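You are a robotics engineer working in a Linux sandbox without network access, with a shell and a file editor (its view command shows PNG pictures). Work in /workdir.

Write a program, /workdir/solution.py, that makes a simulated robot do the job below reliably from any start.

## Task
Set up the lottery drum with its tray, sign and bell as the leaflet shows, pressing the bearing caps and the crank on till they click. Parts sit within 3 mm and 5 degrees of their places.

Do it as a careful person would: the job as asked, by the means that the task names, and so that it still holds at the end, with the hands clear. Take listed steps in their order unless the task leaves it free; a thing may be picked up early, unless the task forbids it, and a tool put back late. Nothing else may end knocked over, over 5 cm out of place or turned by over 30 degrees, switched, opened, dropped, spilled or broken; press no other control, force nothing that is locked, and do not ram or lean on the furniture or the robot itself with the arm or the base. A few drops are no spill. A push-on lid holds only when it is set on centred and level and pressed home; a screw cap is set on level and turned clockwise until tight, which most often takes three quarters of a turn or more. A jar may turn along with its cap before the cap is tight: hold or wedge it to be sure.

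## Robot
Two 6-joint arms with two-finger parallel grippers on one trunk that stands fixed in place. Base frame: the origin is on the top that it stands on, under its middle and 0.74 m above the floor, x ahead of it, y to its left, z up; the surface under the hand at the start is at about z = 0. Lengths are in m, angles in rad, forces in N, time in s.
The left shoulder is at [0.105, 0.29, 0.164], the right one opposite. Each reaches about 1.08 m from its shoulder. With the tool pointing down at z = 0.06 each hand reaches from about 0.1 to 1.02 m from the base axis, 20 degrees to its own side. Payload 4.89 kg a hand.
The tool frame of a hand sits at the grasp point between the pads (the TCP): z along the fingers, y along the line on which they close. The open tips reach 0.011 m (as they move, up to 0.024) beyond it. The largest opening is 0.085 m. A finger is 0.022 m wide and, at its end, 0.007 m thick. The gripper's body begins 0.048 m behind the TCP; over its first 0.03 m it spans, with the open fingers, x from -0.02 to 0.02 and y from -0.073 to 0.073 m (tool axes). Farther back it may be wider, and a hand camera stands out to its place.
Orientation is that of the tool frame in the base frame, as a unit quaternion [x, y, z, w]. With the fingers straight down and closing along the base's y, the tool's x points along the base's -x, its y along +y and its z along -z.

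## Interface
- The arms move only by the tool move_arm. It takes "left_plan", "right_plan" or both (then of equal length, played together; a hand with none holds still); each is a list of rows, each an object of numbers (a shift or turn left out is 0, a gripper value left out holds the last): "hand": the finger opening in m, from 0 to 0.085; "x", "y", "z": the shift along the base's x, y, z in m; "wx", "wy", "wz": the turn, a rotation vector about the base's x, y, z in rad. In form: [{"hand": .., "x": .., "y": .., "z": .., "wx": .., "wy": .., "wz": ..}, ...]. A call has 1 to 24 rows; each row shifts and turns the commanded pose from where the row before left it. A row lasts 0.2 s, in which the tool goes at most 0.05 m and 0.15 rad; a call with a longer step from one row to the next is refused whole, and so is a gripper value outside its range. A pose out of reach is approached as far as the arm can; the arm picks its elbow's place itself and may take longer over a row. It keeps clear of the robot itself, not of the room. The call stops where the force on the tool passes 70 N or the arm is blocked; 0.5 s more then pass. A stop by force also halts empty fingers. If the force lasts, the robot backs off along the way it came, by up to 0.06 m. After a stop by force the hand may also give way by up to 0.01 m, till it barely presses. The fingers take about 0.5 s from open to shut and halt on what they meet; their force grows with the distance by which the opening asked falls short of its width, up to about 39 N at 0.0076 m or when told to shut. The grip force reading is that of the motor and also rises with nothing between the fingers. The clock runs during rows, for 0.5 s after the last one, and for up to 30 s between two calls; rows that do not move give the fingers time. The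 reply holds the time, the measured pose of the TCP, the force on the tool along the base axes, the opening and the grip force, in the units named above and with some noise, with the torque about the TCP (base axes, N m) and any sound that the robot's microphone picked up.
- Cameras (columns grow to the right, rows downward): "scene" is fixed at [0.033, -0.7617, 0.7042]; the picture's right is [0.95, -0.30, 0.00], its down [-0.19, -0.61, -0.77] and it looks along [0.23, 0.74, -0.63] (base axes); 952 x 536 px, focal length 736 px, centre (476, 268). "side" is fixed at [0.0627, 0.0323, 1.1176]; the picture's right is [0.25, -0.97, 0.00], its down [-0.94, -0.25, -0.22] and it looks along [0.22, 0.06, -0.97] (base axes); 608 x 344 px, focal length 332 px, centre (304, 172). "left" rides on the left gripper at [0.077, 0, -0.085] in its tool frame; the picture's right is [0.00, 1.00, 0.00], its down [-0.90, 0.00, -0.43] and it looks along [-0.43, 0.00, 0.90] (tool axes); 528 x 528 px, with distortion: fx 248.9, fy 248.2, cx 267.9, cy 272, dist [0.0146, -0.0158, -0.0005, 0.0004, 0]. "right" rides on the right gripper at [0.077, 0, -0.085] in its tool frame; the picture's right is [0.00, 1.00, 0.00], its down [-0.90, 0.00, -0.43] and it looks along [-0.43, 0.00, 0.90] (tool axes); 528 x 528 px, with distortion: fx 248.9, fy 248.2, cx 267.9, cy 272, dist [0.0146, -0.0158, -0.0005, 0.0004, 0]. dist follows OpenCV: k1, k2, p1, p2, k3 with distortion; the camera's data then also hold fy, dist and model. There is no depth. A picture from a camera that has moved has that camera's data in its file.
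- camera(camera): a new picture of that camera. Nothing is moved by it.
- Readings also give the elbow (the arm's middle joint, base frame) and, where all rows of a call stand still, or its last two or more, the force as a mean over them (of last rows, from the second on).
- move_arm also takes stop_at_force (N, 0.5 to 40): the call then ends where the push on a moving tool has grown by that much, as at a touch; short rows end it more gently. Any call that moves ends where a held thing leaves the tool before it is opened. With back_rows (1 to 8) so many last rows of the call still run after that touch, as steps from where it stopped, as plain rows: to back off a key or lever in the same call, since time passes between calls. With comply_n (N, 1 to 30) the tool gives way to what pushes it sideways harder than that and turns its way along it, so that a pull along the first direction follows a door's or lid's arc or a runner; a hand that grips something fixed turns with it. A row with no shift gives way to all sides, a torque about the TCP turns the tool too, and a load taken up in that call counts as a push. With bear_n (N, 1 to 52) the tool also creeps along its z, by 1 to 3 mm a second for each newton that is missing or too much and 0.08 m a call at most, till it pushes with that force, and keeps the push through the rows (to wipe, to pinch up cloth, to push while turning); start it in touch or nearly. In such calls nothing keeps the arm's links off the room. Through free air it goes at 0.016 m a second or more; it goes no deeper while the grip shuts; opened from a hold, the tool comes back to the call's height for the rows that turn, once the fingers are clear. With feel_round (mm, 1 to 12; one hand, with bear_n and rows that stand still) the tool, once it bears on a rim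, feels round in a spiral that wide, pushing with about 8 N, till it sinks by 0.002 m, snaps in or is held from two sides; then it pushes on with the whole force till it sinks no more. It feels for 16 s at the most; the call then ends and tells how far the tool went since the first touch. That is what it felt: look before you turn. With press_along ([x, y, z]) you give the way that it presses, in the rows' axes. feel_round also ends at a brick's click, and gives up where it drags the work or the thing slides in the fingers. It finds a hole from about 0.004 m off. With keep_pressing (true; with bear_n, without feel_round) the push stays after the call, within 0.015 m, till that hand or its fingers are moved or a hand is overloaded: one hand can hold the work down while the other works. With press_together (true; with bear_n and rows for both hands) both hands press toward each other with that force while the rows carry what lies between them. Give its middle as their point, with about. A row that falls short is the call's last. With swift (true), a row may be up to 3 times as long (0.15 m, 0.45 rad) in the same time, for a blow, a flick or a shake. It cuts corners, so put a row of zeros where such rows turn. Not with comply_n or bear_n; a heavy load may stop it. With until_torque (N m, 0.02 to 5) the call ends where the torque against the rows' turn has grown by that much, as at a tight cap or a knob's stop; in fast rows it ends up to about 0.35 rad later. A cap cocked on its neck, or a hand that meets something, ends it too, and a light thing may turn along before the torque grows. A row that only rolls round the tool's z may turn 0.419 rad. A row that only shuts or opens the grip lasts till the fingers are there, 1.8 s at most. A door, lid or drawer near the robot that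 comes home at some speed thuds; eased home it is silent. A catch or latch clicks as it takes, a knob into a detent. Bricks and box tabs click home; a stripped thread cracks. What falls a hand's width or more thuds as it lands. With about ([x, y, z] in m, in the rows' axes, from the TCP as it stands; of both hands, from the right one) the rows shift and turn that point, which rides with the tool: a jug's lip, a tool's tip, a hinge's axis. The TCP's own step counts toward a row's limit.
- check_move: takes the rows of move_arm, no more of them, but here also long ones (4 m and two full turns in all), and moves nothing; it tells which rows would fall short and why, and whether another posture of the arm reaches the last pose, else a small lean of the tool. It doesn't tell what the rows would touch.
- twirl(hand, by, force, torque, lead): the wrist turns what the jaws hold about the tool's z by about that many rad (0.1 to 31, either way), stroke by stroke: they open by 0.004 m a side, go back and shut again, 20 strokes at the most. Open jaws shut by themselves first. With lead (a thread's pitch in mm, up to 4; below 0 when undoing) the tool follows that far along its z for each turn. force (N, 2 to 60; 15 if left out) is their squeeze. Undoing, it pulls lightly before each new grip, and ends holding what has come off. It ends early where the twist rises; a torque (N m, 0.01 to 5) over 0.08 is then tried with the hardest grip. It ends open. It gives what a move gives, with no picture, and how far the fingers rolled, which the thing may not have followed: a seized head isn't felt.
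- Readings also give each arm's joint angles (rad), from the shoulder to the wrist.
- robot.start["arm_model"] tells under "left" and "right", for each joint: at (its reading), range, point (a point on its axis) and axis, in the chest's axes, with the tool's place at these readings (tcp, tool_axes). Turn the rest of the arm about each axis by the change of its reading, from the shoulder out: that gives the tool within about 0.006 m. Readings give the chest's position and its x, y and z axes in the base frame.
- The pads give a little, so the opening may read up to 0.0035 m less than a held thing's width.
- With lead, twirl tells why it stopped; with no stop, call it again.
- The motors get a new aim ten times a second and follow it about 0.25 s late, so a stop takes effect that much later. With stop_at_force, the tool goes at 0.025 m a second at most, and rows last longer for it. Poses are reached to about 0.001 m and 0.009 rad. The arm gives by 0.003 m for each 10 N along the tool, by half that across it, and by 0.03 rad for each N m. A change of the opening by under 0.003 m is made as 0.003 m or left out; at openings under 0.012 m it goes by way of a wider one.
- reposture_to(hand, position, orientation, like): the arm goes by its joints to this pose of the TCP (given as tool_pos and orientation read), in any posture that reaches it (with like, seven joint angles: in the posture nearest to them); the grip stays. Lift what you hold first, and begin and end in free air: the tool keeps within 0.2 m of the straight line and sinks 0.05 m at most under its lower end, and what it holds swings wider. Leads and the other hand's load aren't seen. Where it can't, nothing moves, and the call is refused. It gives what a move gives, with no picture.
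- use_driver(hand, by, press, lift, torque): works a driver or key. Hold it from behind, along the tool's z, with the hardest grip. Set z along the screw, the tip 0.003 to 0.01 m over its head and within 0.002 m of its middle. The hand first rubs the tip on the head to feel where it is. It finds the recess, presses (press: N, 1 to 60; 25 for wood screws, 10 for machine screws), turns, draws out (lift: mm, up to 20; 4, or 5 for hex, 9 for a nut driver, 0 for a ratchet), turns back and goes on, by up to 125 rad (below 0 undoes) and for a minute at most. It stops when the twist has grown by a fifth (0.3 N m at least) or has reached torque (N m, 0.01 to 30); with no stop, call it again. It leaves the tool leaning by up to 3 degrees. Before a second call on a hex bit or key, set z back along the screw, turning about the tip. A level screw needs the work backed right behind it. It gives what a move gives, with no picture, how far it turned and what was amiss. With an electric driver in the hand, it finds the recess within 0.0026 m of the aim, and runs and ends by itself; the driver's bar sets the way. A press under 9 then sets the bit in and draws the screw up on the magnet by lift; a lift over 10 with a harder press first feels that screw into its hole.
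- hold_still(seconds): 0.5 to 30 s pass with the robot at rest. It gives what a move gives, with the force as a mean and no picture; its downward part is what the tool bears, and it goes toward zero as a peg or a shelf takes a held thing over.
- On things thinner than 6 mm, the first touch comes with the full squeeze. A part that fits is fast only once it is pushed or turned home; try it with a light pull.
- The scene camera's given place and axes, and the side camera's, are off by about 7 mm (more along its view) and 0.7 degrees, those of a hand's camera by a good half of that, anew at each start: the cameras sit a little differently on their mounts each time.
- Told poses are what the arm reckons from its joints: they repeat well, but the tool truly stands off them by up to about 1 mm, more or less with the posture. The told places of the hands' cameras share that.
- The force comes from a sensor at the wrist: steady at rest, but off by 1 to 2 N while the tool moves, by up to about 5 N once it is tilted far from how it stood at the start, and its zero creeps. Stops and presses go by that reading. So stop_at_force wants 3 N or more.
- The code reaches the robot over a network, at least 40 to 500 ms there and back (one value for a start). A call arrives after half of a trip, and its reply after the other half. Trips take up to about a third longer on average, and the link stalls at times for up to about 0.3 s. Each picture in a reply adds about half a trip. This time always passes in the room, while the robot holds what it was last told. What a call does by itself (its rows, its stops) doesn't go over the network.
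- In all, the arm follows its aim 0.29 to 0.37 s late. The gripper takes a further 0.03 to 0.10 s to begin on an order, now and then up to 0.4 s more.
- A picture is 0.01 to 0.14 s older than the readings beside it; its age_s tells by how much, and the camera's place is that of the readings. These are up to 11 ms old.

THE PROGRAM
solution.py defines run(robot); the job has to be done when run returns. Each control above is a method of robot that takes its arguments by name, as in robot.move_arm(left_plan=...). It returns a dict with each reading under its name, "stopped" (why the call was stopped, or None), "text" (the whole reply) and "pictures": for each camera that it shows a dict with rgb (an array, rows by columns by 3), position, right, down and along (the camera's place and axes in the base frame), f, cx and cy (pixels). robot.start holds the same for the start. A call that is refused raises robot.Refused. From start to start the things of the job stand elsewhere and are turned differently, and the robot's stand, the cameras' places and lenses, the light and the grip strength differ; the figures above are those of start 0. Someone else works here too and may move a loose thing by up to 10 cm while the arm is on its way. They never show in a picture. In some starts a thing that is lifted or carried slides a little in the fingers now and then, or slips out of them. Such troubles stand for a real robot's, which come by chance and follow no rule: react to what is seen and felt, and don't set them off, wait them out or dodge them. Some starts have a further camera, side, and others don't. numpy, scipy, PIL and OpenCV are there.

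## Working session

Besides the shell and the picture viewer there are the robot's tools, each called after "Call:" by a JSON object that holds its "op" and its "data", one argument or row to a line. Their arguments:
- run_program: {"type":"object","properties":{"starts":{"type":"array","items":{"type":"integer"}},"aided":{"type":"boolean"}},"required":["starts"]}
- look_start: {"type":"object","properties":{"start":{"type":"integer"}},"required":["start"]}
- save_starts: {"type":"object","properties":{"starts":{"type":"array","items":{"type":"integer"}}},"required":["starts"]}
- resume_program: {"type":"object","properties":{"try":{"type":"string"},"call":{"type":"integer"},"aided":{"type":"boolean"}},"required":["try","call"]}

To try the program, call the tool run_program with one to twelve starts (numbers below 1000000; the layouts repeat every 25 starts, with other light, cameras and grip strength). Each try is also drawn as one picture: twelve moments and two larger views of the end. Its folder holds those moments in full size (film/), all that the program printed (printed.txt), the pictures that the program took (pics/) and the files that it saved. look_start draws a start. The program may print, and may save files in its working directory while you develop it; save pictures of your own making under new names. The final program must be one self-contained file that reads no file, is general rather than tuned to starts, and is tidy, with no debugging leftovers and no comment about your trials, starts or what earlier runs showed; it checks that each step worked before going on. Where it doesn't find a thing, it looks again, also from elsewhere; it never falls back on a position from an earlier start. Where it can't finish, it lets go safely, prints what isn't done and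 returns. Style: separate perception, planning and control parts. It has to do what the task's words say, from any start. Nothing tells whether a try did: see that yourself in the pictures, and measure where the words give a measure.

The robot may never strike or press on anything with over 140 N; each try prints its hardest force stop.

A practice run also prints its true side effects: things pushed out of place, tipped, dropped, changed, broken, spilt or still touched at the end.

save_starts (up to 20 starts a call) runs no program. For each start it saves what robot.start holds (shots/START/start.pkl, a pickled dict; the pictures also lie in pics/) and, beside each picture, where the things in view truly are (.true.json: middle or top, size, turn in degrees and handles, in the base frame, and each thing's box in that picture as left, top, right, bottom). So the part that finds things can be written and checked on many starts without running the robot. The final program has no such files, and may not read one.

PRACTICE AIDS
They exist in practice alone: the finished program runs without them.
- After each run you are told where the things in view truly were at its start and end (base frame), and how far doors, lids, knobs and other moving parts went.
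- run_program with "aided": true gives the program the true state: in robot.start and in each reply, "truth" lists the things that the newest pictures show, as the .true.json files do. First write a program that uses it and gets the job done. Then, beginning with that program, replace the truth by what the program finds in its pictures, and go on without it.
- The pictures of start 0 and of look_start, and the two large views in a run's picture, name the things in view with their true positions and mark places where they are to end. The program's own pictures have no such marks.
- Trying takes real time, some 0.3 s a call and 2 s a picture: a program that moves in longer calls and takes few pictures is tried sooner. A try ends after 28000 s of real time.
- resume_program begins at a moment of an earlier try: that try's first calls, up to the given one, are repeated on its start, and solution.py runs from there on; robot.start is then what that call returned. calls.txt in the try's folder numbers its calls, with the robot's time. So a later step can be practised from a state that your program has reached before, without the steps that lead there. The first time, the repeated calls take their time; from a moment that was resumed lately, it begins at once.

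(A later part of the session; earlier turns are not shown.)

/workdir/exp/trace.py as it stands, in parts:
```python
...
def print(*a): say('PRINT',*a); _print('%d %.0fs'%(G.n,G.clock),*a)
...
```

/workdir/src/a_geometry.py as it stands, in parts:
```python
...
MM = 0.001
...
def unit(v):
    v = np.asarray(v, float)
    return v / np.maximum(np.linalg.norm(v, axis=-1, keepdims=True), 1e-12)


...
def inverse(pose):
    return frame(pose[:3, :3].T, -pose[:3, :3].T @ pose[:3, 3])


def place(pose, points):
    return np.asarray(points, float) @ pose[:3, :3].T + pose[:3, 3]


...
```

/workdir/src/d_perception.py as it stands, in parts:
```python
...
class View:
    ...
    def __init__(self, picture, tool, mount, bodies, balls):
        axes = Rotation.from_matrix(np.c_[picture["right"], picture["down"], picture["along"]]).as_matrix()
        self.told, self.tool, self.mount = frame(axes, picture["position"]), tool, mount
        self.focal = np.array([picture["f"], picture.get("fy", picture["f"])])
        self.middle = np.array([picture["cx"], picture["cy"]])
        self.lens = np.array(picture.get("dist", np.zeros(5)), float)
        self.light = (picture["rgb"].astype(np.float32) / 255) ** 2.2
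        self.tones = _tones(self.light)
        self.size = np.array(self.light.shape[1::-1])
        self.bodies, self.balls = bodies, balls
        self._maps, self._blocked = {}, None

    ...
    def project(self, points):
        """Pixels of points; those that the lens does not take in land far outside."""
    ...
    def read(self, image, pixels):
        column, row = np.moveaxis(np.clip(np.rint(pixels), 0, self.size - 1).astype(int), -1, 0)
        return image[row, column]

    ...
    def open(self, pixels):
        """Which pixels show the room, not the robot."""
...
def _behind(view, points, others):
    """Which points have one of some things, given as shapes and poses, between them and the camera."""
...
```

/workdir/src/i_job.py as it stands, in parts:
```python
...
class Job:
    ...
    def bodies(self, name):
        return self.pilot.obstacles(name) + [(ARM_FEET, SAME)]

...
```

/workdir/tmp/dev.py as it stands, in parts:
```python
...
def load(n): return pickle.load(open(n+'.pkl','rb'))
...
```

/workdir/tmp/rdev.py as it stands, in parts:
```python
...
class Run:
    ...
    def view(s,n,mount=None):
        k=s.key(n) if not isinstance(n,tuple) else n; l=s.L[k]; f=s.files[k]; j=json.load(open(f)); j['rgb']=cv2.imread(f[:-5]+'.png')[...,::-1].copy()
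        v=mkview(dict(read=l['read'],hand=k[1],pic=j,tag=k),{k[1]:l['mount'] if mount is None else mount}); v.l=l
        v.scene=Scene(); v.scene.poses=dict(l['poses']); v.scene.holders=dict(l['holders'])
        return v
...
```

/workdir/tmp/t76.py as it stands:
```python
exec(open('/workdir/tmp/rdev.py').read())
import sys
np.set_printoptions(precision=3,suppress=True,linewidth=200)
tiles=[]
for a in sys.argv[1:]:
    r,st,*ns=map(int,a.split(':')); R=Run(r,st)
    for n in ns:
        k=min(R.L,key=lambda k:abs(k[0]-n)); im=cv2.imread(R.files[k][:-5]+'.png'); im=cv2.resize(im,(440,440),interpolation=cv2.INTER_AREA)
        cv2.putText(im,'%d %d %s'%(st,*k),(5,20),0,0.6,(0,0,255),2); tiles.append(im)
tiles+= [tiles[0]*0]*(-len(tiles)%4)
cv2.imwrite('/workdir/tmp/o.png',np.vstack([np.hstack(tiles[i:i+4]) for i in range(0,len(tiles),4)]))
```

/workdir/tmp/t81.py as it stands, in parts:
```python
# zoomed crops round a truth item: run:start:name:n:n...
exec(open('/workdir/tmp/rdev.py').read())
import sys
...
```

View /workdir/tmp/o.png

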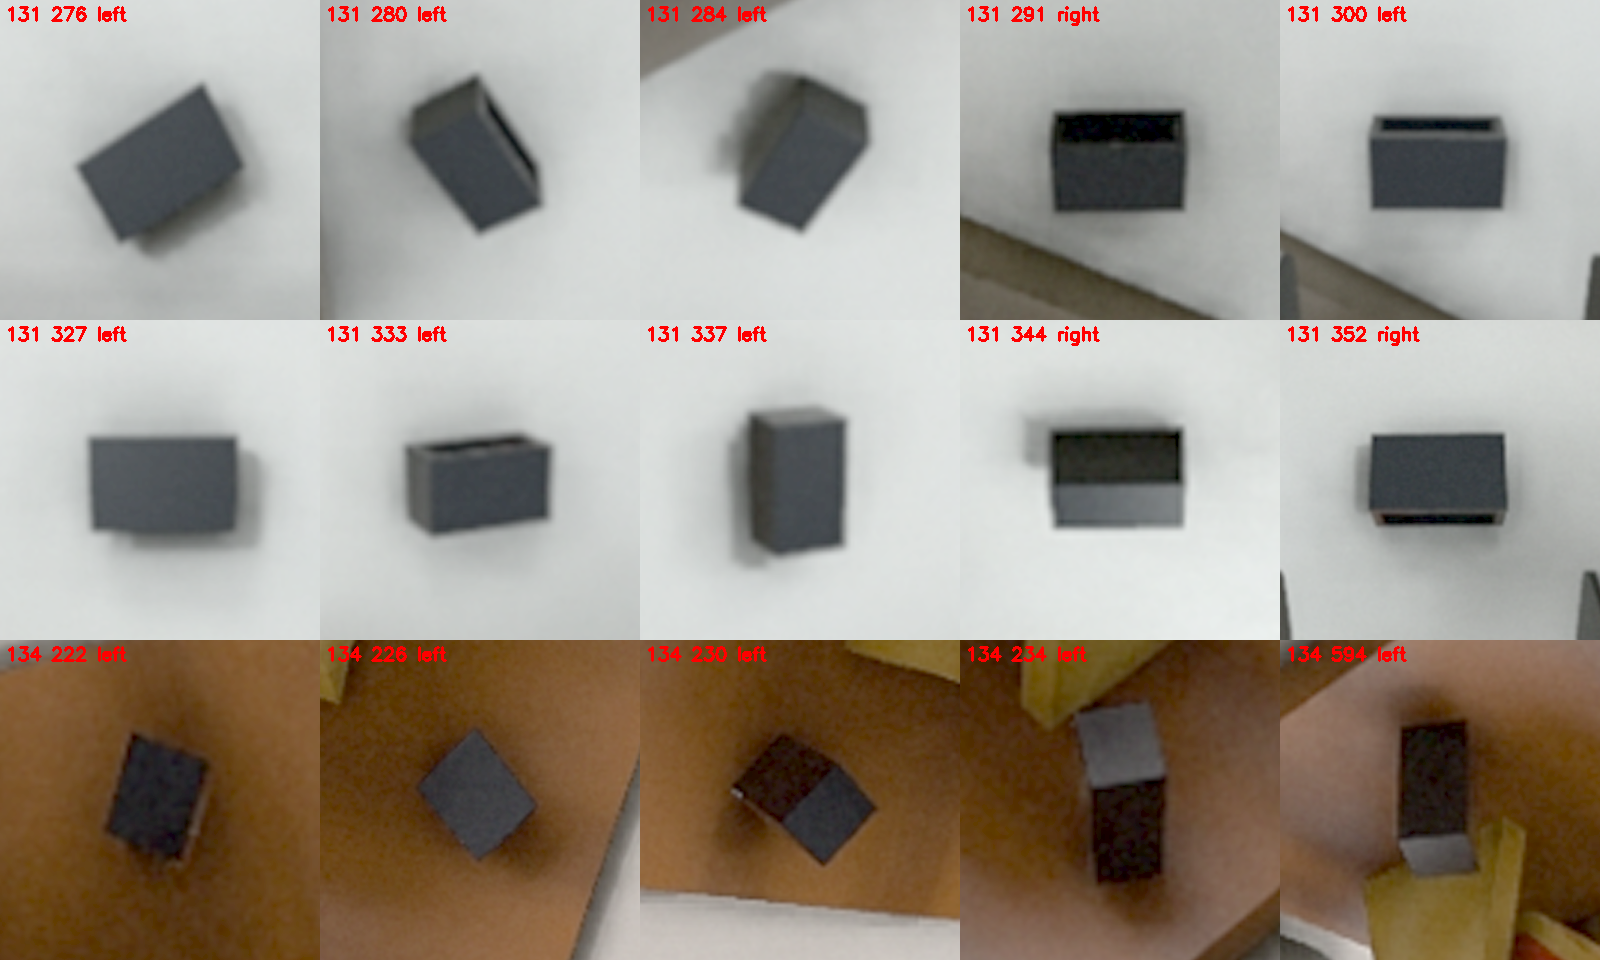

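```bash
cd /workdir && cat > tmp/t82.py <<'E'
exec(open('/workdir/tmp/rdev.py').read())
tiles=[]
for r,st in [(22,s) for s in range(100,112)]+[(23,s) for s in (125,126,127,129,132,133,135,136)]:
    R=Run(r,st); best=[]
    for k,l in R.L.items():
        if l['holders'].get('sign')!='base': continue
        j=json.load(open(R.files[k])); eye=np.array(j['position']); P=l['poses']['sign']; loc=place(inverse(P),eye)-np.array([0,0,0.04])
        best.append((abs(unit(loc)[1])/np.linalg.norm(loc),k,np.sign(loc[1])))
    for _,k,sg in sorted(best,reverse=True):
        v=R.view(k); P=v.l['poses']['sign']
        u,w=np.meshgrid(np.arange(-30,30,0.4)*-sg,np.arange(90,-18,-0.4)); pts=place(P,np.dstack([u,0*u+3*sg,w])*MM); px=v.project(pts).astype(np.float32)
        few=pts[20:200:20,20:-20:20].reshape(-1,3)
        if not v.open(v.project(few)).all() or _behind(v,few,v.scene.bodies('sign')).any(): continue
        t=cv2.remap(cv2.imread(R.files[k][:-5]+'.png'),px[...,0],px[...,1],cv2.INTER_CUBIC); cv2.putText(t,str(st),(5,265),0,0.5,(0,255,0),1); tiles.append(t); break
tiles+= [tiles[0]*0]*(-len(tiles)%9)
cv2.imwrite('/workdir/tmp/o.png',np.vstack([np.hstack(tiles[i:i+9]) for i in range(0,len(tiles),9)]))
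E
python tmp/t82.py
```

```text
(no output)
```

View /workdir/tmp/o.png

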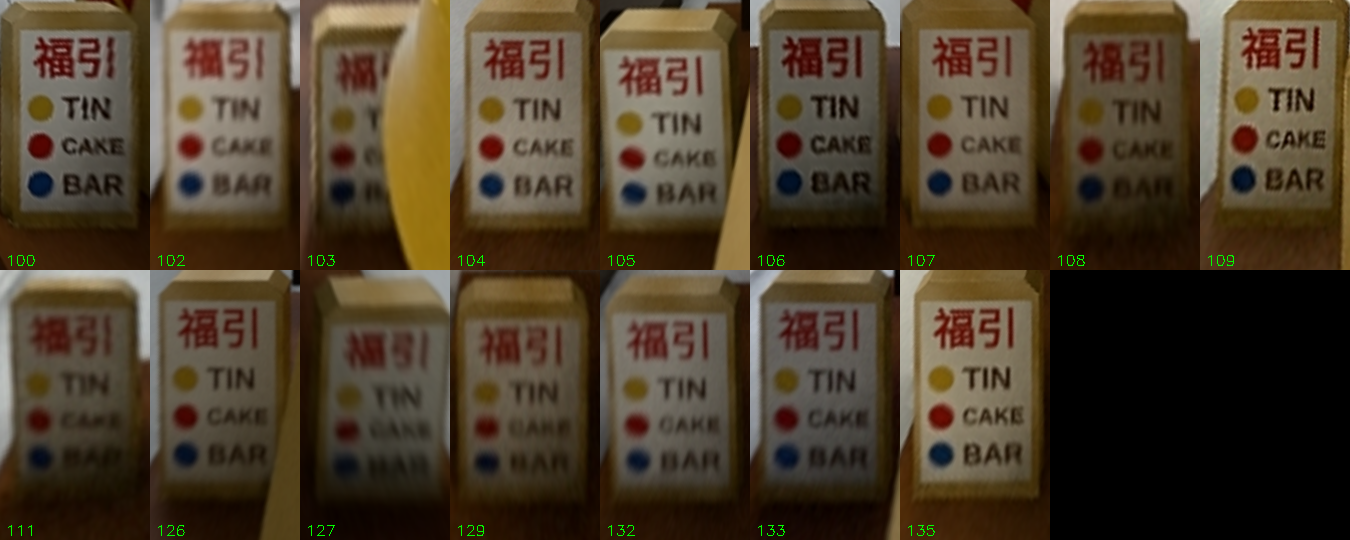

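```bash
cd /workdir && echo ===130; awk '$1>=205 && $1<=480' runs/023_start130/trace.txt | grep -av "looked at\|crept\|way up\|slid\|stop_at_force': 4" | cut -c1-150 | head -48; echo ...;  awk '$1>=728' runs/023_start130/trace.txt | grep -av "looked at\|crept\|way up\|slid\|stop_at_force': 4\|search\|truth base\|measured base\|roll score" | cut -c1-110 | head -70
```

```text
===130
 205  403s seat right [0.44 0.22 0.12] -97deg
 207  406s     > {} heard: thud [ 1.2  0.2 -0.4]
 207  406s   INJECTED DROP drum at 0.39 [ 0.38 -0.01  0.28]
 208  408s   ! go_over: the hand lost its hold
 208  408s  ! seat: the hand lost its hold
 208  408s PRINT drum: the hand lost its hold.
 209  409s PRINT The drum slipped out of the right hand.
 209  409s find drum
 212  411s    search drum 1 0.40[ 0.24 -0.23  0.07] -74deg 0.37[ 0.26 -0.21  0.07] -73deg 0.30[ 0.26 -0.25  0.07] 120deg 0.24[ 0.25 -0.23  0.07] 104de
 212  411s  _closer drum [ 0.24 -0.23  0.07] -74deg
 221  424s     search drum 3 0.40[ 0.28 -0.28  0.07] -11deg 0.38[ 0.28 -0.28  0.07] 174deg 0.19[ 0.35 -0.32  0.07] -0deg 0.23[ 0.26 -0.29  0.07] 167de
 221  424s    closer 0.40 [ 0.28 -0.28  0.07] -11deg
 221  424s  _closer drum [0.45 0.07 0.07] -89deg
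 230  453s     search drum 3 0.18[0.45 0.04 0.07] -76deg 0.16[0.46 0.04 0.07] -60deg
 230  453s    closer 0.70 [0.44 0.06 0.05] -89deg
 230  453s   plan_relay left w10/30 slant 30 cost 3.55 3.2s
 232  477s pick drum left w10/30 slant 30 cost 3.55
 237  485s    measured drum [-0.3 -0.9 -1.1  0.8  0.  -0.2] [0.78 0.75]
 243  494s    between fingers 0.85
 247  501s set_down left [ 0.36 -0.    0.07] -90deg
 250  506s    shows base 0.44 0.47
 256  523s find drum
 259  525s    search drum 1 0.33[0.37 0.04 0.07] 56deg 0.29[0.38 0.17 0.09] -135deg 0.28[0.38 0.17 0.09] 45deg 0.22[0.37 0.16 0.09] 41deg
 259  525s  _closer drum [0.37 0.04 0.07] 56deg
 268  541s     search drum 3 0.13[0.35 0.04 0.07] 135deg 0.18[0.39 0.03 0.07] 20deg 0.18[0.39 0.02 0.07] 15deg 0.14[0.35 0.04 0.07] 61deg
 268  541s    closer 0.69 [0.35 0.03 0.05] -88deg
 268  541s   plan_relay left w10/30 slant 30 cost 3.65 3.7s
 268  541s pick drum left w10/30 slant 30 cost 3.65
 273  569s    measured drum [ 0.5 -0.1 -1.7  0.2  0.   0.1] [0.69 1.  ]
 279  578s    between fingers 0.71
 281  582s set_down left [ 0.36 -0.    0.07] -90deg
 291  607s find drum
 294  610s    search drum 1 0.41[ 0.21 -0.25  0.07] -15deg 0.44[ 0.29 -0.24  0.07] 167deg 0.27[ 0.22 -0.23  0.07] -16deg 0.27[ 0.22 -0.24  0.07] -16de
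 294  610s  _closer drum [ 0.21 -0.25  0.07] -15deg
 305  632s     search drum 3 0.27[ 0.25 -0.28  0.07] -113deg 0.26[ 0.28 -0.29  0.07] 14deg 0.23[ 0.28 -0.29  0.07] 15deg 0.22[ 0.25 -0.28  0.07] 59deg
 305  632s    closer 0.27 [ 0.25 -0.28  0.07] -113deg
 308  648s    search drum 5 0.37[ 0.29 -0.26  0.07] 173deg 0.36[ 0.29 -0.26  0.07] 172deg 0.35[0.43 0.21 0.09] 166deg 0.35[0.43 0.21 0.09] 165deg
 308  648s  _closer drum [0.43 0.21 0.09] 166deg
 317  674s     search drum 3 0.14[0.32 0.07 0.07] -76deg 0.13[0.34 0.07 0.07] -77deg 0.13[0.34 0.07 0.07] -77deg 0.13[0.44 0.23 0.09] -28deg
 317  674s    closer 0.36 [0.35 0.04 0.06] 42deg
 321  700s    search drum 9 0.32[ 0.29 -0.25  0.07] 172deg 0.19[ 0.3  -0.23  0.07] 163deg 0.17[ 0.24 -0.23  0.07] 133deg 0.17[ 0.23 -0.23  0.07] 137de
 321  700s  _closer drum [ 0.3  -0.23  0.07] 163deg
 333  743s     search drum 3 0.26[ 0.19 -0.27  0.07] -9deg 0.24[ 0.31 -0.29  0.07] -139deg 0.24[ 0.29 -0.3   0.07] 120deg 0.20[ 0.28 -0.27  0.07] 6deg
 333  743s    closer 0.27 [ 0.3  -0.24  0.07] 170deg
 338  769s    search drum 13 0.29[ 0.28 -0.31  0.07] 171deg 0.22[ 0.32 -0.29  0.07] 133deg 0.20[ 0.27 -0.28  0.07] -13deg 0.20[ 0.31 -0.29  0.07] -59d
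 338  769s  _closer drum [ 0.28 -0.31  0.07] 171deg
 355  812s     search drum 3 0.35[ 0.29 -0.3   0.07] 174deg 0.21[ 0.28 -0.27  0.07] -16deg 0.19[ 0.26 -0.27  0.07] -132deg 0.18[ 0.25 -0.27  0.07] 29d
 355  812s    closer 0.35 [ 0.29 -0.3   0.07] 174deg
...
 731 1794s  ! press_crank: the hand lost its hold
 731 1794s PRINT crank: the hand lost its hold.
 732 1796s PRINT The crank slipped out of the right hand.
 732 1796s find crank
 738 1805s  _closer crank [0.54 0.3  0.01] 84deg
 753 1838s    closer 0.40 [0.54 0.28 0.01] -94deg
 753 1838s  _closer crank [0.53 0.31 0.01] -11deg
 766 1877s    closer 0.47 [0.53 0.31 0.01] 172deg
 766 1877s  _closer crank [0.28 0.18 0.03] 77deg
 780 1914s    closer 0.39 [0.33 0.25 0.  ] -21deg
 780 1914s  _closer crank [0.54 0.17 0.01] 163deg
 793 1953s    closer 0.52 [0.54 0.25 0.01] 91deg
 796 1968s  _closer crank [0.54 0.28 0.01] -90deg
 809 2004s    closer 0.35 [0.54 0.28 0.01] 89deg
 809 2004s  _closer crank [0.55 0.26 0.01] -179deg
 821 2042s    closer 0.41 [0.54 0.27 0.01] 95deg
 824 2056s  _closer crank [0.5  0.22 0.01] -7deg
 836 2089s    closer 0.50 [0.56 0.27 0.01] -96deg
 842 2114s  _closer crank [ 0.34 -0.24  0.01] 174deg
 861 2155s    closer 0.29 [ 0.25 -0.24  0.01] 173deg
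 866 2175s  _closer crank [0.1  0.08 0.01] 38deg
 878 2203s    closer 0.84 [0.1  0.08 0.01] 38deg
 878 2203s turn_drum 1.414 0.349 0.061
 885 2218s    drum roll -98.7
 885 2218s    truth drum [  7.8  34.9 117. ] yaw -90.4 tilt 90 [0.038, 0.196]
 885 2218s    truth crank [ 143.4 -273.5   11. ] yaw -135.4 tilt 90 [0.0, 0.022]
 885 2218s    stroke ('left', 60) 0.1s
 904 2250s    drum roll -45.0
 904 2250s    truth drum [  9.2  34.4 117. ] yaw -90.4 tilt 90 [0.019, 0.215]
 904 2250s    truth crank [ 143.4 -274.3   11. ] yaw -135.4 tilt 90 [0.0, 0.022]
 904 2250s    stroke ('left', 63) 0.1s
 923 2278s    drum roll 18.1
 923 2278s    truth drum [  8.3  34.4 117. ] yaw 90.6 tilt 90 [0.03, 0.204]
 923 2278s    truth crank [ 143.4 -274.2   11. ] yaw -135.4 tilt 90 [0.0, 0.022]
 923 2278s    stroke ('left', 63) 0.1s
 942 2307s    drum roll 81.3
 942 2307s    truth drum [  9.2  34.4 117. ] yaw 90.6 tilt 90 [0.038, 0.196]
 942 2307s    truth crank [ 143.3 -274.3   11. ] yaw -135.4 tilt 90 [0.0, 0.022]
 944 2313s pick crank right w22/42 slant 9 cost 0.86
 951 2330s    measured crank [-0.4 -0.   1.  -0.  -0.4  0. ] [0.73 0.53]
 957 2339s    between fingers 0.74
 962 2353s press_crank right [0.43 0.17 0.12] -97deg [0.45 0.29 0.13] -97deg
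1001 2410s      > {} heard: snap [-2.1 18.9 -1. ] [ -1.2 -20.6   0.2]
1005 2415s    home True
1008 2420s turn_drum 0.000 0.873 0.044
1016 2430s    drum roll 60.9
1016 2430s    truth drum [  6.4  36.5 117. ] yaw 91.0 tilt 90 [0.023, 0.211]
1016 2430s    truth crank [ 77.3  58.3 106. ] yaw 91.0 tilt 90 [0.081, 0.132]
1016 2430s    stroke ('left', -61) 0.0s
1037 2468s    drum roll 0.5
1037 2468s    truth drum [ 10.   34.9 117. ] yaw 116.6 tilt 90 [0.047, 0.187]
1037 2468s    truth crank [81.5 35.1 94. ] yaw 92.6 tilt 90 [0.06, 0.128]
1039 2468s   shows crank 0.71 1.0
1039 2468s   truth crank [81.5 35.1 94. ] yaw 92.6 tilt 90 [0.06, 0.128]
1039 2468s == checkpoint before sign cpu 801 pics 221
1039 2468s pick sign left w6/26 slant 0 cost 0.12
1045 2485s    measured sign [ 1.4  0.9 -0.  -0.  -0.  -0.8] [0.88 1.  ]
1046 2487s PRINT time limit
1046 2487s PRINT END 1046 calls 2487s cpu 802 pics 223
```

```bash
cd /workdir && echo ===135; awk '$1>=350 && $1<=480' runs/023_start135/trace.txt | grep -av "looked at\|crept\|way up\|slid\|stop_at_force': 4" | cut -c1-150 | head -32; python - <<'E'
import pickle
for s,a,b in((130,209,300),(135,354,400)):
  L=pickle.load(open(f'runs/023_start{s}/views.pkl','rb'))
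  for k in sorted(L):
    if a<k[0]<b: print(k,[(t['centre'],t['yaw'],t['tilt']) for t in L[k]['truth'] if t['name'] in('lottery drum',)])
E
```

```text
===135
 350  711s seat right [0.31 0.03 0.12] -12deg
 352  716s     > {} heard: thud [1.1 0.  0.3]
 352  716s   INJECTED DROP drum at 0.94 [ 0.34 -0.01  0.28]
 353  717s   ! go_over: the hand lost its hold
 353  717s  ! seat: the hand lost its hold
 353  717s PRINT drum: the hand lost its hold.
 354  718s PRINT The drum slipped out of the right hand.
 354  718s find drum
 357  720s    search drum 1 0.34[ 0.58 -0.16  0.07] -122deg 0.17[ 0.56 -0.18  0.07] 57deg 0.16[ 0.57 -0.15  0.07] -102deg 0.15[ 0.57 -0.09  0.07] -65d
 357  720s  _closer drum [ 0.58 -0.16  0.07] -122deg
 366  735s     search drum 3
 366  735s    closer 0.24 [ 0.59 -0.16  0.07] 61deg
 369  747s    search drum 5 0.20[0.52 0.09 0.07] -35deg 0.19[ 0.27 -0.04  0.09] -24deg 0.15[ 0.28 -0.02  0.09] -165deg 0.14[ 0.28 -0.03  0.09] -164deg
 369  747s  _closer drum [0.52 0.09 0.07] -35deg
 380  771s     search drum 3
 380  771s    closer 0.21 [0.53 0.08 0.07] -50deg
 380  771s  _closer drum [ 0.27 -0.04  0.09] -24deg
 389  790s     search drum 3 0.13[ 0.3  -0.01  0.09] -129deg 0.13[ 0.3  -0.01  0.09] -136deg 0.12[ 0.3  -0.01  0.09] -137deg
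 389  790s    closer 0.15 [ 0.25 -0.    0.29] 113deg
 392  808s    search drum 12 0.14[ 0.09 -0.24  0.07] -46deg 0.14[0.29 0.03 0.09] 59deg 0.11[0.28 0.02 0.09] -95deg 0.11[ 0.15 -0.22  0.07] -144deg
 397  830s    search drum 13 0.12[0.3  0.01 0.09] 57deg 0.11[0.3  0.01 0.09] 60deg 0.09[0.3  0.01 0.09] 60deg 0.09[0.3  0.02 0.09] 76deg
 402  846s    search drum 14 0.11[0.29 0.01 0.09] -91deg 0.12[ 0.32 -0.    0.09] -126deg 0.08[0.31 0.01 0.09] -104deg 0.07[0.32 0.01 0.09] -111deg
 405  857s    search drum 15 0.35[ 0.35 -0.5   0.07] -16deg 0.33[ 0.37 -0.5   0.07] 176deg 0.30[ 0.37 -0.5   0.07] 8deg 0.30[ 0.35 -0.49  0.07] -16deg
 405  857s  _closer drum [ 0.35 -0.5   0.07] -16deg
 414  880s     search drum 3 0.26[ 0.46 -0.53  0.07] 16deg 0.24[ 0.36 -0.52  0.07] -29deg 0.22[ 0.35 -0.53  0.07] -13deg 0.19[ 0.38 -0.5   0.07] -164d
 414  880s    closer 0.29 [ 0.42 -0.36  0.07] 84deg
 420  913s    search drum 19
 423  920s    search drum 20 0.26[ 0.33 -0.5   0.07] -82deg 0.19[ 0.33 -0.51  0.07] 117deg 0.18[ 0.3  -0.03  0.09] -135deg 0.17[ 0.33 -0.51  0.07] 119
 426  934s    search drum 21 0.24[ 0.36 -0.52  0.07] -38deg 0.24[ 0.35 -0.52  0.07] -15deg 0.20[ 0.45 -0.37  0.07] -46deg 0.16[ 0.4  -0.39  0.07] 26de
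 429  954s    search drum 22
 429  954s  ! find: the drum is not to be found
 429  954s PRINT drum: the drum is not to be found.
(212, 'right') [([0.443, 0.055, 0.056], -88.0, 18)]
(215, 'right') [([0.443, 0.055, 0.056], -88.0, 18)]
(218, 'right') [([0.443, 0.055, 0.056], -88.0, 18)]
(221, 'right') [([0.443, 0.055, 0.056], -88.0, 18)]
(224, 'right') [([0.443, 0.055, 0.056], -88.0, 18)]
(227, 'right') [([0.443, 0.055, 0.056], -88.0, 18)]
(230, 'right') [([0.443, 0.055, 0.056], -88.0, 18)]
(235, 'left') [([0.443, 0.055, 0.056], -88.0, 18)]
(237, 'left') [([0.443, 0.055, 0.056], -88.0, 18)]
(243, 'left') [([0.443, 0.055, 0.056], -88.0, 18)]
(250, 'left') [([0.362, -0.018, 0.293], -96.0, 54)]
(253, 'left') [([0.362, -0.018, 0.078], -96.0, 53)]
(259, 'left') [([0.355, 0.025, 0.056], -87.0, 18)]
(262, 'left') [([0.355, 0.025, 0.056], -87.0, 18)]
(265, 'left') [([0.355, 0.025, 0.056], -87.0, 18)]
(268, 'left') [([0.355, 0.025, 0.056], -87.0, 18)]
(271, 'left') [([0.355, 0.025, 0.056], -87.0, 18)]
(273, 'left') [([0.355, 0.025, 0.056], -87.0, 18)]
(279, 'left') [([0.355, 0.025, 0.056], -87.0, 18)]
(284, 'left') [([0.361, -0.017, 0.298], -97.0, 55)]
(287, 'left') [([0.361, -0.017, 0.082], -97.0, 54)]
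(294, 'left') [([0.339, 0.026, 0.056], -78.0, 18)]
(299, 'left') [([0.339, 0.026, 0.056], -78.0, 18)]
(357, 'right') [([0.424, -0.348, 0.056], 139.0, 18)]
(360, 'right') [([0.424, -0.348, 0.056], 139.0, 18)]
(363, 'right') [([0.424, -0.348, 0.056], 139.0, 18)]
(366, 'right') [([0.424, -0.348, 0.056], 139.0, 18)]
(369, 'right') [([0.424, -0.348, 0.056], 139.0, 18)]
(372, 'right') [([0.424, -0.348, 0.056], 139.0, 18)]
(375, 'right') [([0.424, -0.348, 0.056], 139.0, 18)]
(380, 'right') [([0.424, -0.348, 0.056], 139.0, 18)]
(383, 'right') [([0.424, -0.348, 0.056], 139.0, 18)]
(386, 'right') [([0.424, -0.348, 0.056], 139.0, 18)]
(389, 'right') [([0.424, -0.348, 0.056], 139.0, 18)]
(392, 'right') [([0.424, -0.348, 0.056], 139.0, 18)]
(397, 'right') [([0.424, -0.348, 0.056], 139.0, 18)]
```

```bash
cd /workdir && for s in 125 126 130 132 135; do echo == $s; grep -a -B4 "held thing left" runs/023_start$s/trace.txt | grep -av "looked at\|truth base\|measured" | cut -c1-150; done; echo; awk '$1>=434 && $1<=545' runs/023_start130/trace.txt | grep -av "looked at\|crept\|way up\|search\|peck" | cut -c1-130 | head -30; echo;  awk '$1>=430 && $1<=560' runs/023_start135/trace.txt | grep -av "looked at\|crept\|way up\|search\|peck" | cut -c1-130 | head -30
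```

```text
== 125
1169 2263s    truth crank [ 236.7 -131.6   11. ] yaw -68.2 tilt 90 [0.0, 0.022]
1171 2267s pick crank right w22/42 slant 8 cost 0.70
1183 2285s    between fingers 0.65
== 126
  58  126s  ! seat: the hand lost its hold
  58  126s PRINT post 1: the hand lost its hold.
  59  127s PRINT The post 1 slipped out of the right hand.
  59  127s find post 1
--
 378  731s    truth crank [-239.6   49.5   11. ] yaw 109.4 tilt 90 [0.0, 0.022]
 380  736s pick crank left w22/42 slant 9 cost 0.96
 392  757s    between fingers 0.76
--
 691 1208s pick sign right w50/70 slant 0 cost 2.59
 703 1256s    between fingers 0.68
 705 1260s set_down right [ 0.38 -0.22  0.  ] 180deg
--
 884 1678s pick bell right w16/36 slant 0 cost 0.03
 895 1694s    between fingers 0.69
 897 1698s seat right [ 0.4  -0.1   0.02] -2deg
== 130
 533 1401s pick cap 1 left w37/57 slant 15 cost 1.40
 546 1428s    between fingers 0.83
 548 1432s seat left [0.44 0.26 0.13] -7deg
--
 703 1740s    truth crank [  76.7 -210.1   11. ] yaw -64.4 tilt 90 [0.0, 0.022]
 705 1747s pick crank right w22/42 slant 9 cost 0.81
 717 1768s    between fingers 0.73
== 132
 299  556s    truth crank [168.9 -66.2  11. ] yaw -88.8 tilt 90 [0.0, 0.022]
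 302  566s pick crank right w22/42 slant 9 cost 0.71
 314  585s    between fingers 0.69
--
 865 1587s    between fingers 0.68
 867 1590s set_down right [ 0.37 -0.19  0.  ] 180deg
 871 1598s    slid [ 0. -0.  0.] w 15.5 truth-model (array([ 0.1,  1.4, -0.3]), 1) 0.2s
== 135
  85  198s pick post 1 right w30/50 slant 30 cost 2.12
  97  218s    between fingers 0.62
  99  222s seat right [0.27 0.04 0.02] -103deg
--
 123  267s pick post 1 left w30/50 slant 45 cost 4.29
 135  288s    between fingers 0.54
 137  292s seat left [0.27 0.04 0.02] -103deg
--
 957 2110s pick bell left w16/36 slant 0 cost 0.42
 968 2128s    between fingers 0.73
 970 2133s seat left [ 0.2  -0.05  0.02] -12deg

 434 1144s  ! find: the drum is not to be found
 434 1144s PRINT drum: the drum is not to be found.
 434 1144s find drum
 437 1152s  _closer drum [ 0.29 -0.24  0.07] 164deg
 448 1173s    closer 0.28 [ 0.27 -0.29  0.07] 156deg
 448 1173s  _closer drum [0.42 0.23 0.09] -0deg
 457 1201s    closer 0.22 [0.4  0.02 0.22] -87deg
 460 1219s  _closer drum [0.35 0.04 0.07] 79deg
 469 1247s    closer 0.73 [0.34 0.03 0.05] -124deg
 469 1247s   plan_relay left w10/30 slant 30 cost 3.54 4.0s
 469 1247s pick drum left w10/30 slant 30 cost 3.54
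 474 1276s    measured drum [ 0.   0.   0.   0.1 -0.  -0. ] [0.78 0.84]
 480 1285s    between fingers 0.84
 482 1289s set_down left [ 0.37 -0.01  0.07] -135deg
 485 1294s    slid [-0.  0.  0.] w 9.9 truth-model (array([-0.5, -0.2, -1. ]), 89) 0.4s
 488 1306s    slid [-0.  0.  0.] w 9.9 truth-model (array([-0.8, -0.3, -0.4]), 88) 0.7s
 490 1311s    > {'stop_at_force': 4} stopped: stopped in row 9 (left hand): force [-0.1 -0.7 -1.7]
 492 1314s find drum
 495 1317s  _closer drum [ 0.37 -0.01  0.07] -135deg
 504 1331s    closer 0.77 [ 0.37 -0.01  0.07] -135deg
 504 1331s pick drum left w54/74 slant 0 cost 0.29
 510 1358s    measured drum [ 0.5  0.2 -0.2  0.  -0.1 -0.1] [0.91 1.  ]
 516 1368s    between fingers 0.81
 518 1371s seat left [0.44 0.22 0.12] -97deg
 521 1375s    slid [-0.  0.  0.] w 54.0 truth-model (array([-0.2,  0.4,  0.4]), 90) 0.4s
 523 1379s    slid [-0.  0.  0.] w 54.0 truth-model (array([ 0.1, -0.2, -0. ]), 90) 0.7s
 523 1379s    measured base [-0.6 -0.   0.   0.   0.   0. ] [0.73 0.54]
 523 1379s    truth base [-0.  -0.6 16. ] yaw -0.4 tilt 0 [0.0, 0.031]
 530 1397s      > {'stop_at_force': 6} stopped: stopped in row 8 (left hand): force [-0.5 -0.4 -2.2]
 533 1401s   shows drum 0.89 1.0

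 434  960s  _closer drum [ 0.56 -0.15  0.07] 57deg
 446  990s    closer 0.18 [ 0.56 -0.15  0.07] 45deg
 446  990s  _closer drum [ 0.26 -0.02  0.09] -36deg
 455 1009s    closer 0.14 [ 0.26 -0.02  0.09] 146deg
 476 1100s  _closer drum [ 0.43 -0.38  0.07] -84deg
 485 1122s    closer 0.65 [ 0.42 -0.35  0.05] 93deg
 485 1122s   plan_relay right w10/30 slant 30 cost 3.36 3.7s
 485 1122s pick drum right w10/30 slant 30 cost 3.36
 490 1152s    measured drum [-0.   0.7 -0.9  0.1 -0.  -0. ] [0.71 0.8 ]
 496 1160s    between fingers 0.81
 498 1165s set_down right [ 0.37 -0.25  0.07] 90deg
 501 1170s    slid [-0. -0.  0.] w 9.9 truth-model (array([0.3, 0.2, 0.2]), 89) 0.4s
 504 1182s    slid [-0. -0.  0.] w 9.9 truth-model (array([-0.2,  1.2,  0.1]), 89) 0.7s
 506 1187s    > {'stop_at_force': 4} stopped: stopped in row 11 (right hand): force [ 1.1  0.2 -2.5]
 508 1191s find drum
 511 1194s  _closer drum [ 0.37 -0.25  0.07] 91deg
 520 1207s    closer 0.69 [ 0.37 -0.25  0.07] 90deg
 520 1207s pick drum right w54/74 slant 0 cost 0.39
 525 1231s    measured drum [ 0.4 -0.1  0.1  0.   0.2  0.2] [0.65 1.  ]
 531 1240s    between fingers 0.71
 535 1246s seat right [0.31 0.03 0.12] -12deg
 538 1251s    slid [-0.  0.  0.] w 54.1 truth-model (array([-0.3,  0.6, -0.7]), 91) 0.3s
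 540 1255s    slid [-0.  0.  0.] w 54.1 truth-model (array([-0.4,  0.6,  0.1]), 91) 0.5s
 540 1255s    measured base [ 1.3  0.1 -0.  -0.  -0.   0.1] [0.37 0.34]
 540 1255s    truth base [-0.5  0.5 16. ] yaw -0.6 tilt 0 [0.0, 0.031]
 547 1273s      > {'stop_at_force': 6} stopped: stopped in row 7 (right hand): force [-0.1  1.2 -2.3]
 550 1277s   shows drum 0.77 1.0
 550 1277s   truth drum [  9.2  35.4 117. ] yaw 89.4 tilt 90 [0.019, 0.215]
 550 1277s == checkpoint before cap 1 cpu 377 pics 107
 552 1280s pick cap 1 right w37/57 slant 15 cost 1.80
```

```bash
cd /workdir && python tmp/t76.py 23:136:637:643:649:676 23:130:237:243:250:485 && python - <<'E'
import pickle,numpy as np
np.set_printoptions(precision=4,suppress=True)
L=pickle.load(open('runs/023_start136/views.pkl','rb'))
for k in sorted(L):
    if 635<k[0]<655 or k[0]==676: print(k,L[k]['read'][k[1]+'_tool_pos'],[(t['centre'],t['yaw'],t['tilt']) for t in L[k]['truth'] if t['name'] in('prize sign','lottery drum base')],(L[k]['poses']['sign']@[0,0,.036,1]))
L=pickle.load(open('runs/023_start130/views.pkl','rb'))
for k in ((250,'left'),(485,'left')): print(L[k]['loads']['left'][3][0]); print(L[k]['loads']['left'][4])
E
```

```text
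(637, 'right') [0.4822, -0.1021, 0.087] [([0.33, 0.019, 0.016], -179.0, 0), ([0.482, -0.068, 0.003], -179.0, 90)] [ 0.4819 -0.0683  0.003   1.    ]
(643, 'right') [0.4831, -0.1024, 0.0258] [([0.33, 0.019, 0.016], -179.0, 0), ([0.482, -0.068, 0.003], -179.0, 90)] [ 0.4824 -0.0684  0.003   1.    ]
(649, 'right') [0.4826, -0.1382, 0.2802] [([0.322, 0.022, 0.016], 179.0, 0), ([0.48, -0.068, 0.003], 180.0, 90)] [ 0.4824 -0.0684  0.003   1.    ]
(653, 'right') [0.483, -0.0667, 0.1695] [([0.322, 0.022, 0.016], 179.0, 0), ([0.48, -0.068, 0.003], 180.0, 90)] [ 0.4824 -0.0684  0.003   1.    ]
(676, 'right') [0.4795, -0.1082, 0.0257] [([0.322, 0.022, 0.016], 179.0, 0), ([0.48, -0.068, 0.003], 180.0, 90)] [ 0.4794 -0.0686  0.003   1.    ]
[[ 0.866   0.     -0.5     0.0568]
 [-0.      1.      0.      0.    ]
 [ 0.5     0.      0.866  -0.0152]
 [ 0.      0.      0.      1.    ]]
[[-0.     -1.     -0.      0.3617]
 [-1.      0.      0.     -0.0024]
 [ 0.      0.     -1.      0.0695]
 [ 0.      0.      0.      1.    ]]
[[ 0.866  -0.     -0.5     0.0568]
 [ 0.3536  0.7071  0.6124 -0.0107]
 [ 0.3536 -0.7071  0.6124 -0.0107]
 [ 0.      0.      0.      1.    ]]
[[-0.7071 -0.5     0.5     0.368 ]
 [-0.7071  0.5    -0.5    -0.005 ]
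 [ 0.     -0.7071 -0.7071  0.0693]
 [ 0.      0.      0.      1.    ]]
```

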